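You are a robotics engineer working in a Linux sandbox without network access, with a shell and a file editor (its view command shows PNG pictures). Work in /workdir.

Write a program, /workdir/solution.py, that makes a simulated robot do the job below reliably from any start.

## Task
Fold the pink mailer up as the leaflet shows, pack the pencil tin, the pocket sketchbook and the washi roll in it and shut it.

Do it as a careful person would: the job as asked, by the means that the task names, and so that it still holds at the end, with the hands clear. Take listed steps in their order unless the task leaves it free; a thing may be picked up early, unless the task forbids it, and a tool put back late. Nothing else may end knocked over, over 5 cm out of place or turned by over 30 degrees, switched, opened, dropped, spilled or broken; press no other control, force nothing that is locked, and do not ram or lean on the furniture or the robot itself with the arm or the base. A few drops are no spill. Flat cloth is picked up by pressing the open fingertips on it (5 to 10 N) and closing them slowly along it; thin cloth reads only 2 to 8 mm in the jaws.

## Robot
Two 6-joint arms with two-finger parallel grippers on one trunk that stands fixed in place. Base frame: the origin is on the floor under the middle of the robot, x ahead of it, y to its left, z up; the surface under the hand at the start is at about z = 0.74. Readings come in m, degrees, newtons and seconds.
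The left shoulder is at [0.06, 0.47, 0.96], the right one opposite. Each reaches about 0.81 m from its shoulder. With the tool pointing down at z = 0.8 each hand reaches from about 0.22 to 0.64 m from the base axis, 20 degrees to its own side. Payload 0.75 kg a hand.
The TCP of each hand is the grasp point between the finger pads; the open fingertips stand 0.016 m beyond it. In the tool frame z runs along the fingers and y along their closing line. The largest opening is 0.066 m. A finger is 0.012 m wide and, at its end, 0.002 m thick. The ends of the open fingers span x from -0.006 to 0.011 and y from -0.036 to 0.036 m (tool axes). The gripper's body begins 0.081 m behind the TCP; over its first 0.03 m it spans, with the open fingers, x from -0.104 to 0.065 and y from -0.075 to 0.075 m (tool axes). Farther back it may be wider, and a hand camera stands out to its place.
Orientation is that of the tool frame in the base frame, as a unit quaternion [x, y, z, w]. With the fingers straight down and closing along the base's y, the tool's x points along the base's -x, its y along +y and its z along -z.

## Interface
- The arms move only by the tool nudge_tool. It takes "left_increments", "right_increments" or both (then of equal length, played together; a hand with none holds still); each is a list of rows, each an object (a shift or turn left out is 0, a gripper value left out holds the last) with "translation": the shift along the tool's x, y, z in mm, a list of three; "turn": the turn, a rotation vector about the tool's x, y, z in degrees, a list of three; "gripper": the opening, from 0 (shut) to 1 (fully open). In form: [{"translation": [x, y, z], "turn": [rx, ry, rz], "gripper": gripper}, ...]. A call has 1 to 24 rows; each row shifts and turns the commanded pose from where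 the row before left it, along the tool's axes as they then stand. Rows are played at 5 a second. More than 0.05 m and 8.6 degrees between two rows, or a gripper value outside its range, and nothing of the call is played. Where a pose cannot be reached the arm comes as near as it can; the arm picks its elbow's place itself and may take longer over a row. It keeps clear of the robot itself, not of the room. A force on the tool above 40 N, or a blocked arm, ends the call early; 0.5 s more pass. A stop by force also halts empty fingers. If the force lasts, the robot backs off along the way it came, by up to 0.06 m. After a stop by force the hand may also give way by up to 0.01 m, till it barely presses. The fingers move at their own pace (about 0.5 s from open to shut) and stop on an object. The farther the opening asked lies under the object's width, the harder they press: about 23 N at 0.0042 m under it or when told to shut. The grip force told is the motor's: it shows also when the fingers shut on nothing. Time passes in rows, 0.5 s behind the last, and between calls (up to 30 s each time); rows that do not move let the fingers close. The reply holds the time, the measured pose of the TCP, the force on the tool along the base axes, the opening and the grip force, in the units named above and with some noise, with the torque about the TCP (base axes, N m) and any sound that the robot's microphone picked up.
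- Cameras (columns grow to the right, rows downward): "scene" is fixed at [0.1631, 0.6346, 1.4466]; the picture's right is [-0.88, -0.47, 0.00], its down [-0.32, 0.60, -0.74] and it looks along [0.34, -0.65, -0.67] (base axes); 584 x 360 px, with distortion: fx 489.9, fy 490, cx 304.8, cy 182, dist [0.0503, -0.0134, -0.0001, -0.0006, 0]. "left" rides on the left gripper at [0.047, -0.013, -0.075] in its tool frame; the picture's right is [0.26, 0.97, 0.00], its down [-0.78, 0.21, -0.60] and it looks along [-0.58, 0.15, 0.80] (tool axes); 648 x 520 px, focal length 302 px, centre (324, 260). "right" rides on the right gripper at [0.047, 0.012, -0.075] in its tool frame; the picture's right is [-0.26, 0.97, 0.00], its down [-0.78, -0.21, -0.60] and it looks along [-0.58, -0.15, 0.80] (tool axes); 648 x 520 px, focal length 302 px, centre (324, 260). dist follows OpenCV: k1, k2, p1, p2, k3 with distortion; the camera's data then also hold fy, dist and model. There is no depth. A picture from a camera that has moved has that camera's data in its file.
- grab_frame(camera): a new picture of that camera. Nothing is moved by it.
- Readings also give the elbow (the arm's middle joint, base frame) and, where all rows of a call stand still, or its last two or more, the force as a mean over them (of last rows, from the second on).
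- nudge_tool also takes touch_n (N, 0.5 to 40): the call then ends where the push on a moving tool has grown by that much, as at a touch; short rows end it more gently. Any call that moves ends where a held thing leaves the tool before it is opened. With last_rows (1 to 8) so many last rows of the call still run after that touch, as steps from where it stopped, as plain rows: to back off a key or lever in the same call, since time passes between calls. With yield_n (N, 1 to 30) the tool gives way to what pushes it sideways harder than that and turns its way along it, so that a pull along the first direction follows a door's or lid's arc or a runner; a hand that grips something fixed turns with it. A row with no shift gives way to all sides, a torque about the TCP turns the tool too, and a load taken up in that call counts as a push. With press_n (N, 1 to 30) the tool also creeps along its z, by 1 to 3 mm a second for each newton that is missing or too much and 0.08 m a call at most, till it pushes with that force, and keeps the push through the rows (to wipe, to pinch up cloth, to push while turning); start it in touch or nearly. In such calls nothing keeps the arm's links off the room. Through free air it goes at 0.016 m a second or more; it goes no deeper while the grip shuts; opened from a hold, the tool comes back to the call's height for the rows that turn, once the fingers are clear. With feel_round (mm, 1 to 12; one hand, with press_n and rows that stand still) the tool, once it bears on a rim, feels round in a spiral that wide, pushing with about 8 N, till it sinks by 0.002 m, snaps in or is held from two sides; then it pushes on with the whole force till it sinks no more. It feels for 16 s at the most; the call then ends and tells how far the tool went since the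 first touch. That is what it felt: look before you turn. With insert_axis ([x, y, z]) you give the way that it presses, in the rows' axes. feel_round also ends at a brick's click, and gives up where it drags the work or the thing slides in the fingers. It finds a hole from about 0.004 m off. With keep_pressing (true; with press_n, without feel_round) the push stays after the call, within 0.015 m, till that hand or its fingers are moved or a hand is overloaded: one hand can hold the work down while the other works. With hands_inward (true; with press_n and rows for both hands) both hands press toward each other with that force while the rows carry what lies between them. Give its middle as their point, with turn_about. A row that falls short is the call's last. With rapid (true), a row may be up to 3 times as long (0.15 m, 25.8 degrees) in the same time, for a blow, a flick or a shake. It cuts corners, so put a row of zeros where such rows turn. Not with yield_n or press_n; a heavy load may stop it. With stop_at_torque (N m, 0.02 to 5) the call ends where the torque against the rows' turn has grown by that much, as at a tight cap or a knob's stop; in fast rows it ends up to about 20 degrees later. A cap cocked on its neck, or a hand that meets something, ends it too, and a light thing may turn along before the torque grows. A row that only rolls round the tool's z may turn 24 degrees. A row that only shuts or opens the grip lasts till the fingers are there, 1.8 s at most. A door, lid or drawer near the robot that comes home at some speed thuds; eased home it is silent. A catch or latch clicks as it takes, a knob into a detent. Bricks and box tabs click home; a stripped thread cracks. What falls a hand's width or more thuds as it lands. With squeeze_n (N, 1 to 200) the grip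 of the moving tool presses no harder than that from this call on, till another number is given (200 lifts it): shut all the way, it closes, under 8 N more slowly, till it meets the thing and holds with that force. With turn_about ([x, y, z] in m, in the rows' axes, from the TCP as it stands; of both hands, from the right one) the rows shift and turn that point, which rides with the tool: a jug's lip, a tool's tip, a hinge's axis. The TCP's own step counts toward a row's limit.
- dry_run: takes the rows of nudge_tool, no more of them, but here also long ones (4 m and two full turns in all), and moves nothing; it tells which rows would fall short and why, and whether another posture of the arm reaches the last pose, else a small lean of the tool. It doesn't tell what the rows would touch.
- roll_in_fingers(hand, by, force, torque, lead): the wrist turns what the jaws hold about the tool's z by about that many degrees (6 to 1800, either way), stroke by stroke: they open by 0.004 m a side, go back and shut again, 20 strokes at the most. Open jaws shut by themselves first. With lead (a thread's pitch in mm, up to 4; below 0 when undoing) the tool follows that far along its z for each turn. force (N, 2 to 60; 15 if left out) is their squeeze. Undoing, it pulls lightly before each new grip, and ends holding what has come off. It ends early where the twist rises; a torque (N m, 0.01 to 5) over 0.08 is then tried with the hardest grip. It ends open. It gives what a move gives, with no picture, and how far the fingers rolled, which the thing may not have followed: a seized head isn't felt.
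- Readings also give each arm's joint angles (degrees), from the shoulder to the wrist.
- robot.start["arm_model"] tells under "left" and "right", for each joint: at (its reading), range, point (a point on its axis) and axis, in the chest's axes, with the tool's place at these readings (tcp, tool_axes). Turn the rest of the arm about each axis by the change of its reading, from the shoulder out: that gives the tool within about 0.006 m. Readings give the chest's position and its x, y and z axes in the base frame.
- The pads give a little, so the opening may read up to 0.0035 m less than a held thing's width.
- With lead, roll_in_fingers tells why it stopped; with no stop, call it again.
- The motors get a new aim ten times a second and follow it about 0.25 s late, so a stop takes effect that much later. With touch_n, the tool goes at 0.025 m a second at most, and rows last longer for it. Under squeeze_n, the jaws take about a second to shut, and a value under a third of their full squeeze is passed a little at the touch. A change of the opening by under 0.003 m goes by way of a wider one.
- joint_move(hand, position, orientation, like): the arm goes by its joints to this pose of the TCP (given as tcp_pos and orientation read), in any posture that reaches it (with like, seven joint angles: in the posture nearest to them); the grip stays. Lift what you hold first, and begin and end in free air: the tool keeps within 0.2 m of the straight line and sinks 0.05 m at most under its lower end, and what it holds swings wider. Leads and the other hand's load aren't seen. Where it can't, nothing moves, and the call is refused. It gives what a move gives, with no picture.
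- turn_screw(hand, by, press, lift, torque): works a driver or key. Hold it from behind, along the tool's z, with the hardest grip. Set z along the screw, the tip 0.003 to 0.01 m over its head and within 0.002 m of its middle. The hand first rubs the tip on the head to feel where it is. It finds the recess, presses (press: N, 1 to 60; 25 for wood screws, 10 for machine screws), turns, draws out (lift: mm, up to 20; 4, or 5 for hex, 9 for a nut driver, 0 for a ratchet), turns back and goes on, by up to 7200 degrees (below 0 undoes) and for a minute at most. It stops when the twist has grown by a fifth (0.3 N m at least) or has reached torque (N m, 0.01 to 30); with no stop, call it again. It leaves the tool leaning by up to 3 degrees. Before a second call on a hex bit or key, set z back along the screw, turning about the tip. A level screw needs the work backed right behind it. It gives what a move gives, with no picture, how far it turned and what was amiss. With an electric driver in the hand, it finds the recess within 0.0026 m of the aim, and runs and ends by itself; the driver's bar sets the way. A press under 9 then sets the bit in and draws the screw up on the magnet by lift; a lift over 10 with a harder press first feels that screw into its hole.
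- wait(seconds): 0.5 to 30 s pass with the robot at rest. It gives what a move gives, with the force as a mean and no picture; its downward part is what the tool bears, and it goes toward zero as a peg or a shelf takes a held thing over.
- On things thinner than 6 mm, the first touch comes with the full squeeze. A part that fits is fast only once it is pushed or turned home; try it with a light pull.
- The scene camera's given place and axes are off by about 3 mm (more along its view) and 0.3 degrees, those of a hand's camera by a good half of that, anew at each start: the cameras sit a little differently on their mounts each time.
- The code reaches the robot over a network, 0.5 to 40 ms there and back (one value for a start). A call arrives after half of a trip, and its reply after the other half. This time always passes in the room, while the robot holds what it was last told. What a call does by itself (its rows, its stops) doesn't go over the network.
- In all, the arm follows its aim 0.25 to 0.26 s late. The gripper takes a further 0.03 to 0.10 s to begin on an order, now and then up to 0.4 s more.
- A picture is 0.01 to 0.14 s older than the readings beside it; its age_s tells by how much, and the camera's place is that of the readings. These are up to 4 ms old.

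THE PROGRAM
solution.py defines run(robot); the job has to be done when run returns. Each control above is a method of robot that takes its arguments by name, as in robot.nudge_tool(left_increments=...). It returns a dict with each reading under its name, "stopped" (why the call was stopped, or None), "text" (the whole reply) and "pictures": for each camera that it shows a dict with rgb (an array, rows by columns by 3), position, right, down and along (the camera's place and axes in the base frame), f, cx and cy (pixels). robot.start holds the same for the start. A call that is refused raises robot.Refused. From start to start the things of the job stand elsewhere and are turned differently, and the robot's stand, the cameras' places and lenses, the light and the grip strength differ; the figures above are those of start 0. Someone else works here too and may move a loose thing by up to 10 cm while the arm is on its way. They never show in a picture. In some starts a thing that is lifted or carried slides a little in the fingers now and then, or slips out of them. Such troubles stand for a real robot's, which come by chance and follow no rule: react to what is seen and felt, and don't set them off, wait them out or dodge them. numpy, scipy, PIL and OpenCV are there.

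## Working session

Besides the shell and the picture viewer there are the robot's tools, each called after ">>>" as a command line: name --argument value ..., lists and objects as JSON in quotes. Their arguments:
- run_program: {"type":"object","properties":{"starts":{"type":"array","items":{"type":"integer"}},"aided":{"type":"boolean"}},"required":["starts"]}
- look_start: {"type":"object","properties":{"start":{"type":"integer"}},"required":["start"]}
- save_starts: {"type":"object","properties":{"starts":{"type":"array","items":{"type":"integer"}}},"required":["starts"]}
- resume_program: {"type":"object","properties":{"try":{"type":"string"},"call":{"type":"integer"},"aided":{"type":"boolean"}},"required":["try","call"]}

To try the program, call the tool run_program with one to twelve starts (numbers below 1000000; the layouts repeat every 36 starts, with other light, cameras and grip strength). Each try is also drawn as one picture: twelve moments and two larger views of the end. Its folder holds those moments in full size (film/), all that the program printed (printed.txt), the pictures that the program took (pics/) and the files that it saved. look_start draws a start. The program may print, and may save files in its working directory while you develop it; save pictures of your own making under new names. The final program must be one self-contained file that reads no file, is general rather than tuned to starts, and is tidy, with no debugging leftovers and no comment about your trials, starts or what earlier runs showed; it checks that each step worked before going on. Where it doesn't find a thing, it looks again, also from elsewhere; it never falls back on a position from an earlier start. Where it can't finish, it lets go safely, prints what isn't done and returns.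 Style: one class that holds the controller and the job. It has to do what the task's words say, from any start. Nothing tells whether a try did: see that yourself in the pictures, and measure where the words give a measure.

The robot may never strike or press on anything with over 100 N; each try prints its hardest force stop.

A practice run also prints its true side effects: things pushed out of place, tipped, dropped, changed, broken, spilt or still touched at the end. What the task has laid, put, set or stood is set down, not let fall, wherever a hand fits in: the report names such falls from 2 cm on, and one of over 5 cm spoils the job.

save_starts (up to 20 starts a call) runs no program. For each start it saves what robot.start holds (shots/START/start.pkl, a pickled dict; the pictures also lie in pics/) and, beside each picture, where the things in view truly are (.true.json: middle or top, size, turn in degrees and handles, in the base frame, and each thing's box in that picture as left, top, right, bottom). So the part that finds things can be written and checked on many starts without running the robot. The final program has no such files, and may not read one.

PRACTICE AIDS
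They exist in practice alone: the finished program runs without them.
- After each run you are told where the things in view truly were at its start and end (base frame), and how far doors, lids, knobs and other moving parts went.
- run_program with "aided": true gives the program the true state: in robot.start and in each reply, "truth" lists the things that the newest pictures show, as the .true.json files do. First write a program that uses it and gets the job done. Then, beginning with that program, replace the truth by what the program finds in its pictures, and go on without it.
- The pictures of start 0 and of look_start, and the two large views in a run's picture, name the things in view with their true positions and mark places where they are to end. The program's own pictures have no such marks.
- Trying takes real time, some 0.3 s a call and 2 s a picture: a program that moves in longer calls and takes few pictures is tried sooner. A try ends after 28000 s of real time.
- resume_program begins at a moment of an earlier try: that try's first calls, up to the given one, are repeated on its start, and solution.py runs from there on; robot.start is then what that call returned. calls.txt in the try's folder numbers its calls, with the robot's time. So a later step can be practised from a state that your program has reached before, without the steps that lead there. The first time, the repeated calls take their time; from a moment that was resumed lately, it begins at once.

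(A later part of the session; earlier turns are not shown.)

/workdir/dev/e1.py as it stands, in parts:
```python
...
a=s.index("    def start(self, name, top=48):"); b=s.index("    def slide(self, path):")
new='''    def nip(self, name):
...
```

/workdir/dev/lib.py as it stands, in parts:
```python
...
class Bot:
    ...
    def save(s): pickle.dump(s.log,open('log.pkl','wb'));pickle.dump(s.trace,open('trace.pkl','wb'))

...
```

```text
truly, parts that move: pink mailer back wall turns from 90 (shut) to 0 (open) degrees: -0 at the start, -0 to 144.7 on the way, 90.1 at the end; pink mailer left back ear turns from 90 (shut) to 0 (open) degrees: 0 at the start, -14.6 to 162.6 on the way, 89.5 at the end; pink mailer left outer wall turns from 90 (shut) to 0 (open) degrees: -0 at the start, -0.2 to 90 on the way, 89.6 at the end; pink mailer lid turns from 90 (shut) to 0 (open) degrees: -0 at the start, -96.2 to 91.5 on the way, 91.1 at the end; pink mailer right back ear turns from 90 (shut) to 0 (open) degrees: 0 at the start, -14.1 to 169.4 on the way, 89.4 at the end; pink mailer front wall turns from 90 (shut) to 0 (open) degrees: 0 at the start, 0 to 137.2 on the way, 89.1 at the end; pink mailer left lid wing turns from 90 (shut) to 0 (open) degrees: 0 at the start, 0 to 172 on the way, 100.9 at the end; pink mailer right outer wall turns from 90 (shut) to 0 (open) degrees: -0 at the start, -0.2 to 90.2 on the way, 89.6 at the end

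start 85: the program ran to its end; ended at 1117 s after 603 calls; force stops 0; side effects: none; picture: runs/127_start85/film.png
truly, at the start (base frame, m): pink mailer middle [0.396, -0.133, 0.741], turned -8.0 degrees; pencil tin middle [0.355, 0.244, 0.754], turned 93.0 degrees; pink mailer inside top [0.397, -0.129, 0.743], turned -8.0 degrees; pocket sketchbook middle [0.509, 0.24, 0.754], turned 172.0 degrees; washi roll middle [0.431, 0.242, 0.754], turned 88.0 degrees; pink mailer left back ear middle [0.307, -0.037, 0.741], turned to 0.0 degrees (shut 90.0, open 0.0); pink mailer back wall middle [0.408, -0.05, 0.741], turned to -0.0 degrees (shut 90.0, open 0.0); pink mailer left outer wall middle [0.282, -0.116, 0.741], turned to -0.0 degrees (shut 90.0, open 0.0); pink mailer left lid wing middle [0.326, 0.044, 0.741], turned to 0.0 degrees (shut 90.0, open 0.0); pink mailer left wall top middle [0.248, -0.111, 0.741], turned to -0.0 degrees (shut 90.0, open 0.0); pink mailer lid middle [0.42, 0.03, 0.741], turned to -0.0 degrees (shut 90.0, open 0.0); pink mailer left inner wall middle [0.214, -0.106, 0.741], turned to -0.0 degrees (shut 90.0, open 0.0); pink mailer left front ear middle [0.283, -0.198, 0.741], turned to -0.0 degrees (shut 90.0, open 0.0); pink mailer front wall middle [0.384, -0.214, 0.741], turned to 0.0 degrees (shut 90.0, open 0.0); pink mailer right back ear middle [0.509, -0.067, 0.741], turned to 0.0 degrees (shut 90.0, open 0.0); pink mailer right lid wing middle [0.514, 0.016, 0.741], turned to 0.0 degrees (shut 90.0, open 0.0)
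truly, at the end (base frame, m): pink mailer middle [0.344, -0.01, 0.741], turned -92.0 degrees; order board middle [0.431, 0.242, 0.745], turned 88.0 degrees; pink mailer right wall top middle [0.341, -0.09, 0.805], turned to 79.5 degrees (shut 90.0, open 0.0); pink mailer left wall top middle [0.346, 0.071, 0.805], turned to 88.7 degrees (shut 90.0, open 0.0); pink mailer right outer wall middle [0.341, -0.093, 0.773], turned to 89.6 degrees (shut 90.0, open 0.0); pink mailer right inner wall middle [0.341, -0.086, 0.775], turned to 99.7 degrees (shut 90.0, open 0.0); pink mailer right front ear middle [0.312, -0.089, 0.772], turned to 89.5 degrees (shut 90.0, open 0.0); pink mailer right lid wing middle [0.344, -0.076, 0.781], turned to 103.1 degrees (shut 90.0, open 0.0); pink mailer left outer wall middle [0.346, 0.074, 0.773], turned to 89.5 degrees (shut 90.0, open 0.0); pink mailer left front ear middle [0.317, 0.071, 0.772], turned to 89.4 degrees (shut 90.0, open 0.0); pink mailer left inner wall middle [0.346, 0.067, 0.774], turned to 90.6 degrees (shut 90.0, open 0.0); pink mailer left lid wing middle [0.348, 0.058, 0.781], turned to 100.9 degrees (shut 90.0, open 0.0); pink mailer lid middle [0.346, -0.01, 0.803], turned to 91.8 degrees (shut 90.0, open 0.0); pink mailer tuck flap middle [0.296, -0.008, 0.774], turned to 87.7 degrees (shut 90.0, open 0.0); pink mailer front wall middle [0.292, -0.008, 0.773], turned to 89.1 degrees (shut 90.0, open 0.0); pink mailer back wall middle [0.395, -0.011, 0.773], turned to 89.6 degrees (shut 90.0, open 0.0)
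truly, parts that move: pink mailer left back ear turns from 90 (shut) to 0 (open) degrees: 0 at the start, -14.1 to 162.8 on the way, 89.4 at the end; pink mailer back wall turns from 90 (shut) to 0 (open) degrees: -0 at the start, -0.4 to 144.5 on the way, 89.6 at the end; pink mailer left outer wall turns from 90 (shut) to 0 (open) degrees: -0 at the start, -0.1 to 90.4 on the way, 89.5 at the end; pink mailer left lid wing turns from 90 (shut) to 0 (open) degrees: 0 at the start, 0 to 172 on the way, 100.9 at the end; pink mailer left wall top turns from 90 (shut) to 0 (open) degrees: -0 at the start, -1.2 to 98.2 on the way, 88.7 at the end; pink mailer lid turns from 90 (shut) to 0 (open) degrees: -0 at the start, -101.1 to 92 on the way, 91.8 at the end; pink mailer left inner wall turns from 90 (shut) to 0 (open) degrees: -0 at the start, -0 to 109.4 on the way, 90.6 at the end; pink mailer left front ear turns from 90 (shut) to 0 (open) degrees: -0 at the start, -4.5 to 164.6 on the way, 89.4 at the end
```

```bash
cd /workdir; cp final.py final_127.py; cmp final.py solution.py; for n in $(seq 74 85); do echo "$n: $(cat runs/127_start$n/printed.txt | head -c 300)"; done; cat > dev/packed.py <<'E'
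import sys,glob,json,re
import numpy as np,cv2
from PIL import Image, ImageDraw
runs=sorted(glob.glob(f'/workdir/runs/{sys.argv[1]}_start*'),key=lambda d:int(d.split('start')[-1]))
W=Image.new('RGB',(4*480,((len(runs)+3)//4)*385))
for i,d in enumerate(runs):
    fs=sorted(glob.glob(d+'/pics/*_left.png'),key=lambda f:int(f.split('/')[-1].split('_')[0]))
    # the third-last look of the left camera is the last one with the lid open
    best=None
    for f in fs[::-1][:8]:
        im=np.array(Image.open(f).convert('RGB')).astype(int); r,g,b=im.transpose(2,0,1)
        if ((b>r+35)&(b>g+15)).sum()>400 and ((r>b+90)&(g>b+25)&(r>g+45)).sum()>250: best=f;break
    im=Image.open(best or fs[-3]).convert('RGB').resize((480,385),Image.LANCZOS)
    ImageDraw.Draw(im).text((4,4),d.split('/')[-1]+' '+(best or fs[-3]).split('/')[-1]+' of '+fs[-1].split('/')[-1],fill=(255,255,0))
    W.paste(im,(480*(i%4),385*(i//4)))
W.save('/workdir/view/a.png')
E
python dev/packed.py 127
```

```text
74: 
75: 
76: 
77: 
78: 
79: 
80: 
81: 
82: 
83: 
84: 
85: 
```

View /workdir/view/a.png

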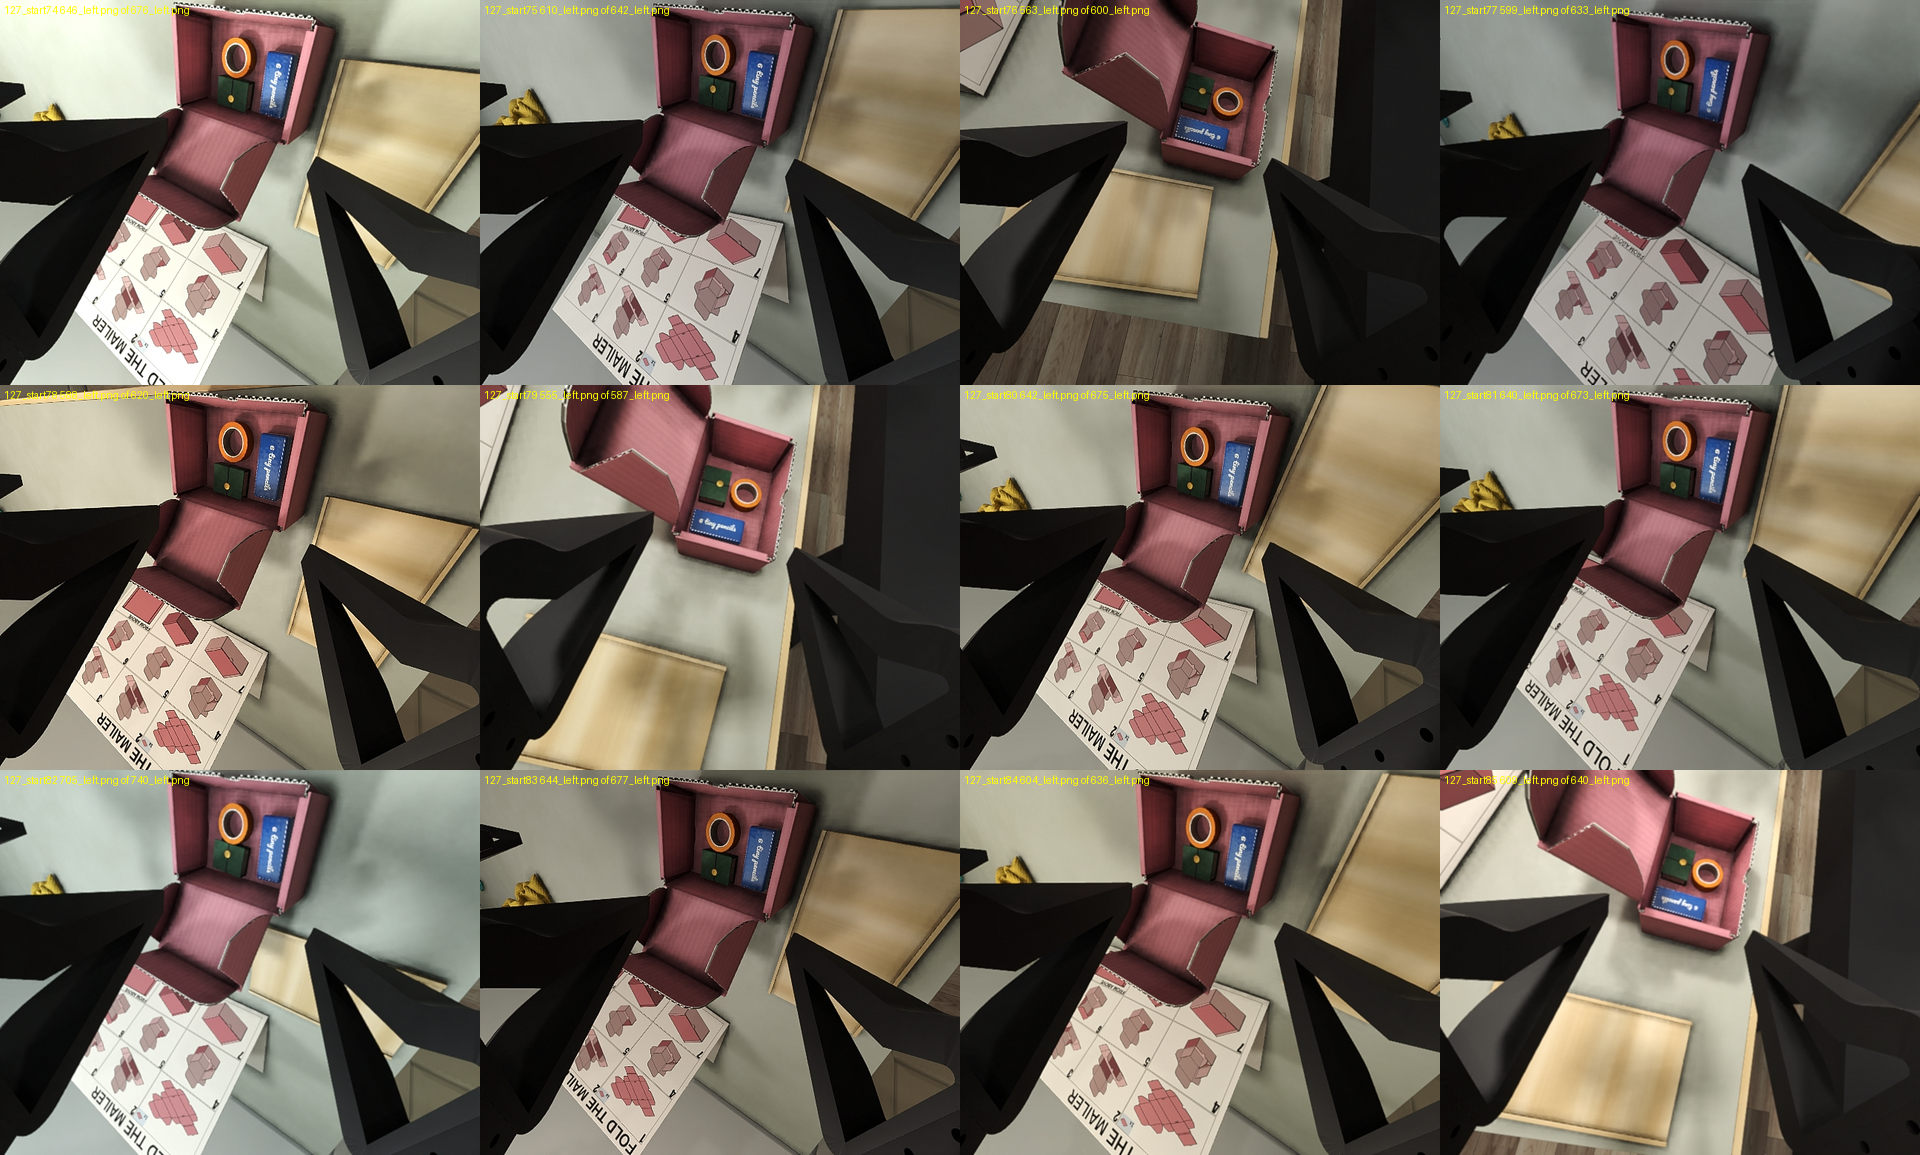

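```bash
cd /workdir; tail -3 runs/127_start74/calls.txt | cut -c1-250; for n in $(seq 74 85); do echo "$n: left-tool $(grep -aic 'left the tool' runs/127_start$n/calls.txt) stopped $(grep -aic 'stop' runs/127_start$n/calls.txt) thud $(grep -aic 'thud' runs/127_start$n/calls.txt) reach $(grep -aic 'out of reach' runs/127_start$n/calls.txt) squeeze18 $(grep -ac 'squeeze_n.\{0,4\}18' runs/127_start$n/calls.txt)"; done; cmp solution.py runs/127_start74/solution.py && echo same; grep -n "^class \|^import\|^from\|print(" solution.py; grep -n "#" solution.py | grep -v -- "# ----" | cut -c1-170; grep -niE "trial|earlier|truth|debug|todo|pickle|open\(|start [0-9]" solution.py | cut -c1-170
```

```text
636 1090.1 s grab_frame
637 1094.6 s nudge_tool
638 1097.2 s nudge_tool
74: left-tool 0 stopped 0 thud 0 reach 0 squeeze18 0
75: left-tool 0 stopped 0 thud 0 reach 0 squeeze18 0
76: left-tool 0 stopped 0 thud 0 reach 0 squeeze18 0
77: left-tool 0 stopped 0 thud 0 reach 0 squeeze18 0
78: left-tool 0 stopped 0 thud 0 reach 0 squeeze18 0
79: left-tool 0 stopped 0 thud 0 reach 0 squeeze18 0
80: left-tool 0 stopped 0 thud 0 reach 0 squeeze18 0
81: left-tool 0 stopped 0 thud 0 reach 0 squeeze18 0
82: left-tool 0 stopped 0 thud 0 reach 0 squeeze18 0
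83: left-tool 0 stopped 0 thud 0 reach 0 squeeze18 0
84: left-tool 0 stopped 0 thud 0 reach 0 squeeze18 0
85: left-tool 0 stopped 0 thud 0 reach 0 squeeze18 0
same
5:import contextlib
6:import functools
7:import itertools
8:import re
9:from collections import namedtuple
11:import cv2
12:import numpy as np
13:from scipy.optimize import least_squares
14:from scipy.spatial import ConvexHull
15:from scipy.spatial.transform import Rotation
642:class Packer:
1911:            print(f'Stopped at {trouble}. Not done: ' + '; '.join(name for name, _ in steps))
32:STIFFNESS = np.array([1150, 4600, 4000, 900, 1100, 200.])  # N mm a degree
199:KEEPS = .57  # the share of a fold that the card keeps
235:         **{f'{side} inner wall': [(214 * s, 0), (214 * s, 22), (214 * s, -22)] for side, s in SIDE.items()}}  # where flaps are taken
579:Thing = namedtuple('Thing', 'size spot has_colour')  # the jaws close across the first measure; the spot is in the box
583:SNUG = 7 * Y  # from its spot a thing is slid this far back, out of the tuck flap's way
658:        self.nips = {(name, hand): np.array([6.5 if name == 'right inner wall' else 4, 2.2])  # the outer finger: off the edge, dip
1345:        wing = f'{hand} lid wing'  # gives way if the hand brushes it
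423:            trials = x + np.outer(steps, np.eye(len(x))[i] * spreads[i])
424:            scores = [score(trial) - (((trial - start) / (spreads + 1e-9)) ** 2).sum() for trial in trials]
426:                x, best = trials[np.argmax(scores)], max(scores)
818:        """Strokes with their room, the roomiest first; among those with enough, the earlier one."""
```

```bash
cd /workdir; python - <<'E'
from PIL import Image, ImageDraw
import glob
W=Image.new('RGB',(4*400,3*247))
for i,n in enumerate(range(74,86)):
    f=sorted(glob.glob(f'runs/127_start{n}/pics/*_scene.png'),key=lambda f:int(f.split('/')[-1].split('_')[0]))[-1]
    im=Image.open(f).convert('RGB').resize((400,247),Image.LANCZOS); ImageDraw.Draw(im).text((4,4),str(n),fill=(255,255,0)); W.paste(im,(400*(i%4),247*(i//4)))
W.save('view/a.png')
E
```

```text
(no output)
```

View /workdir/view/a.png

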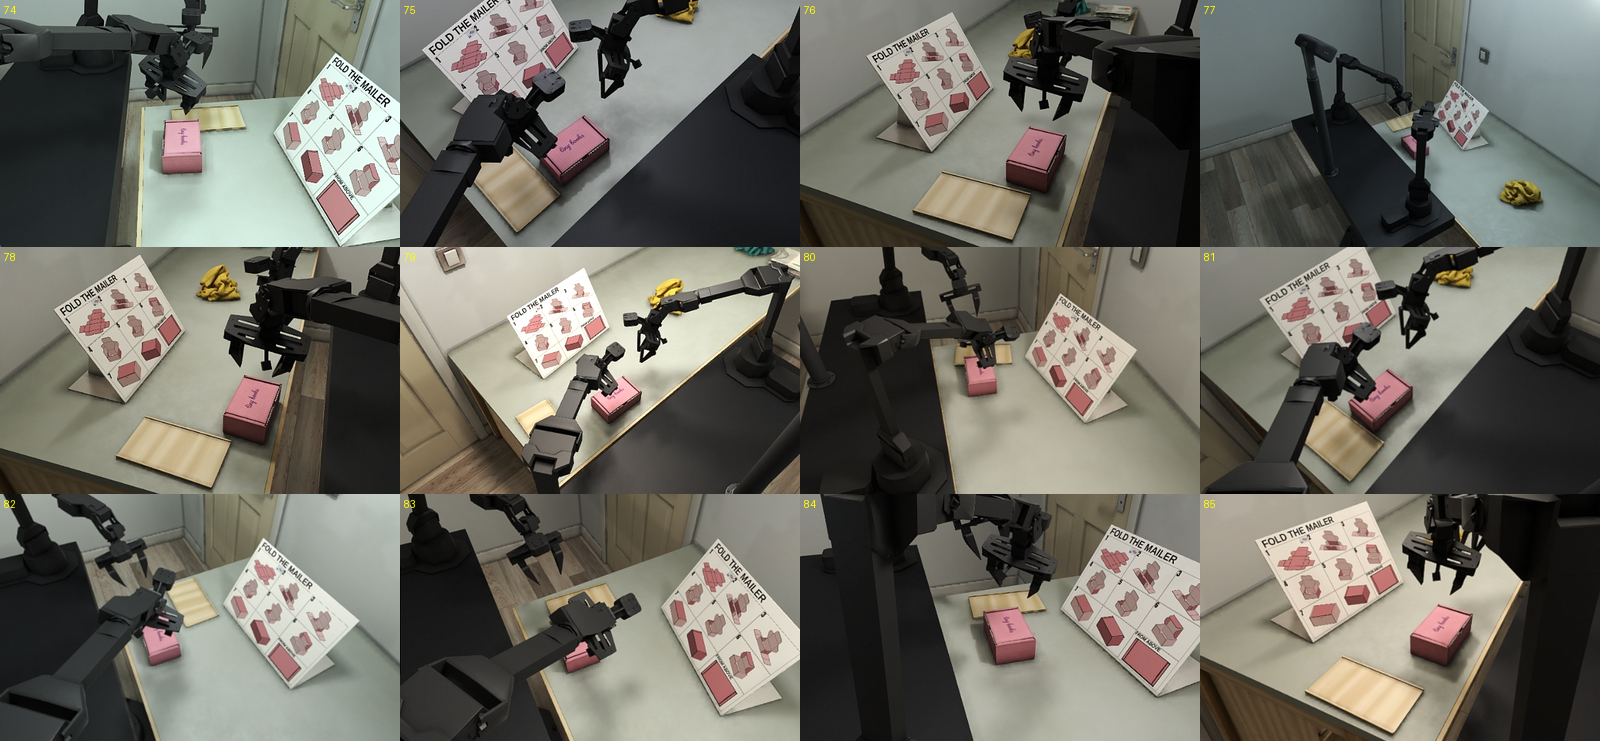

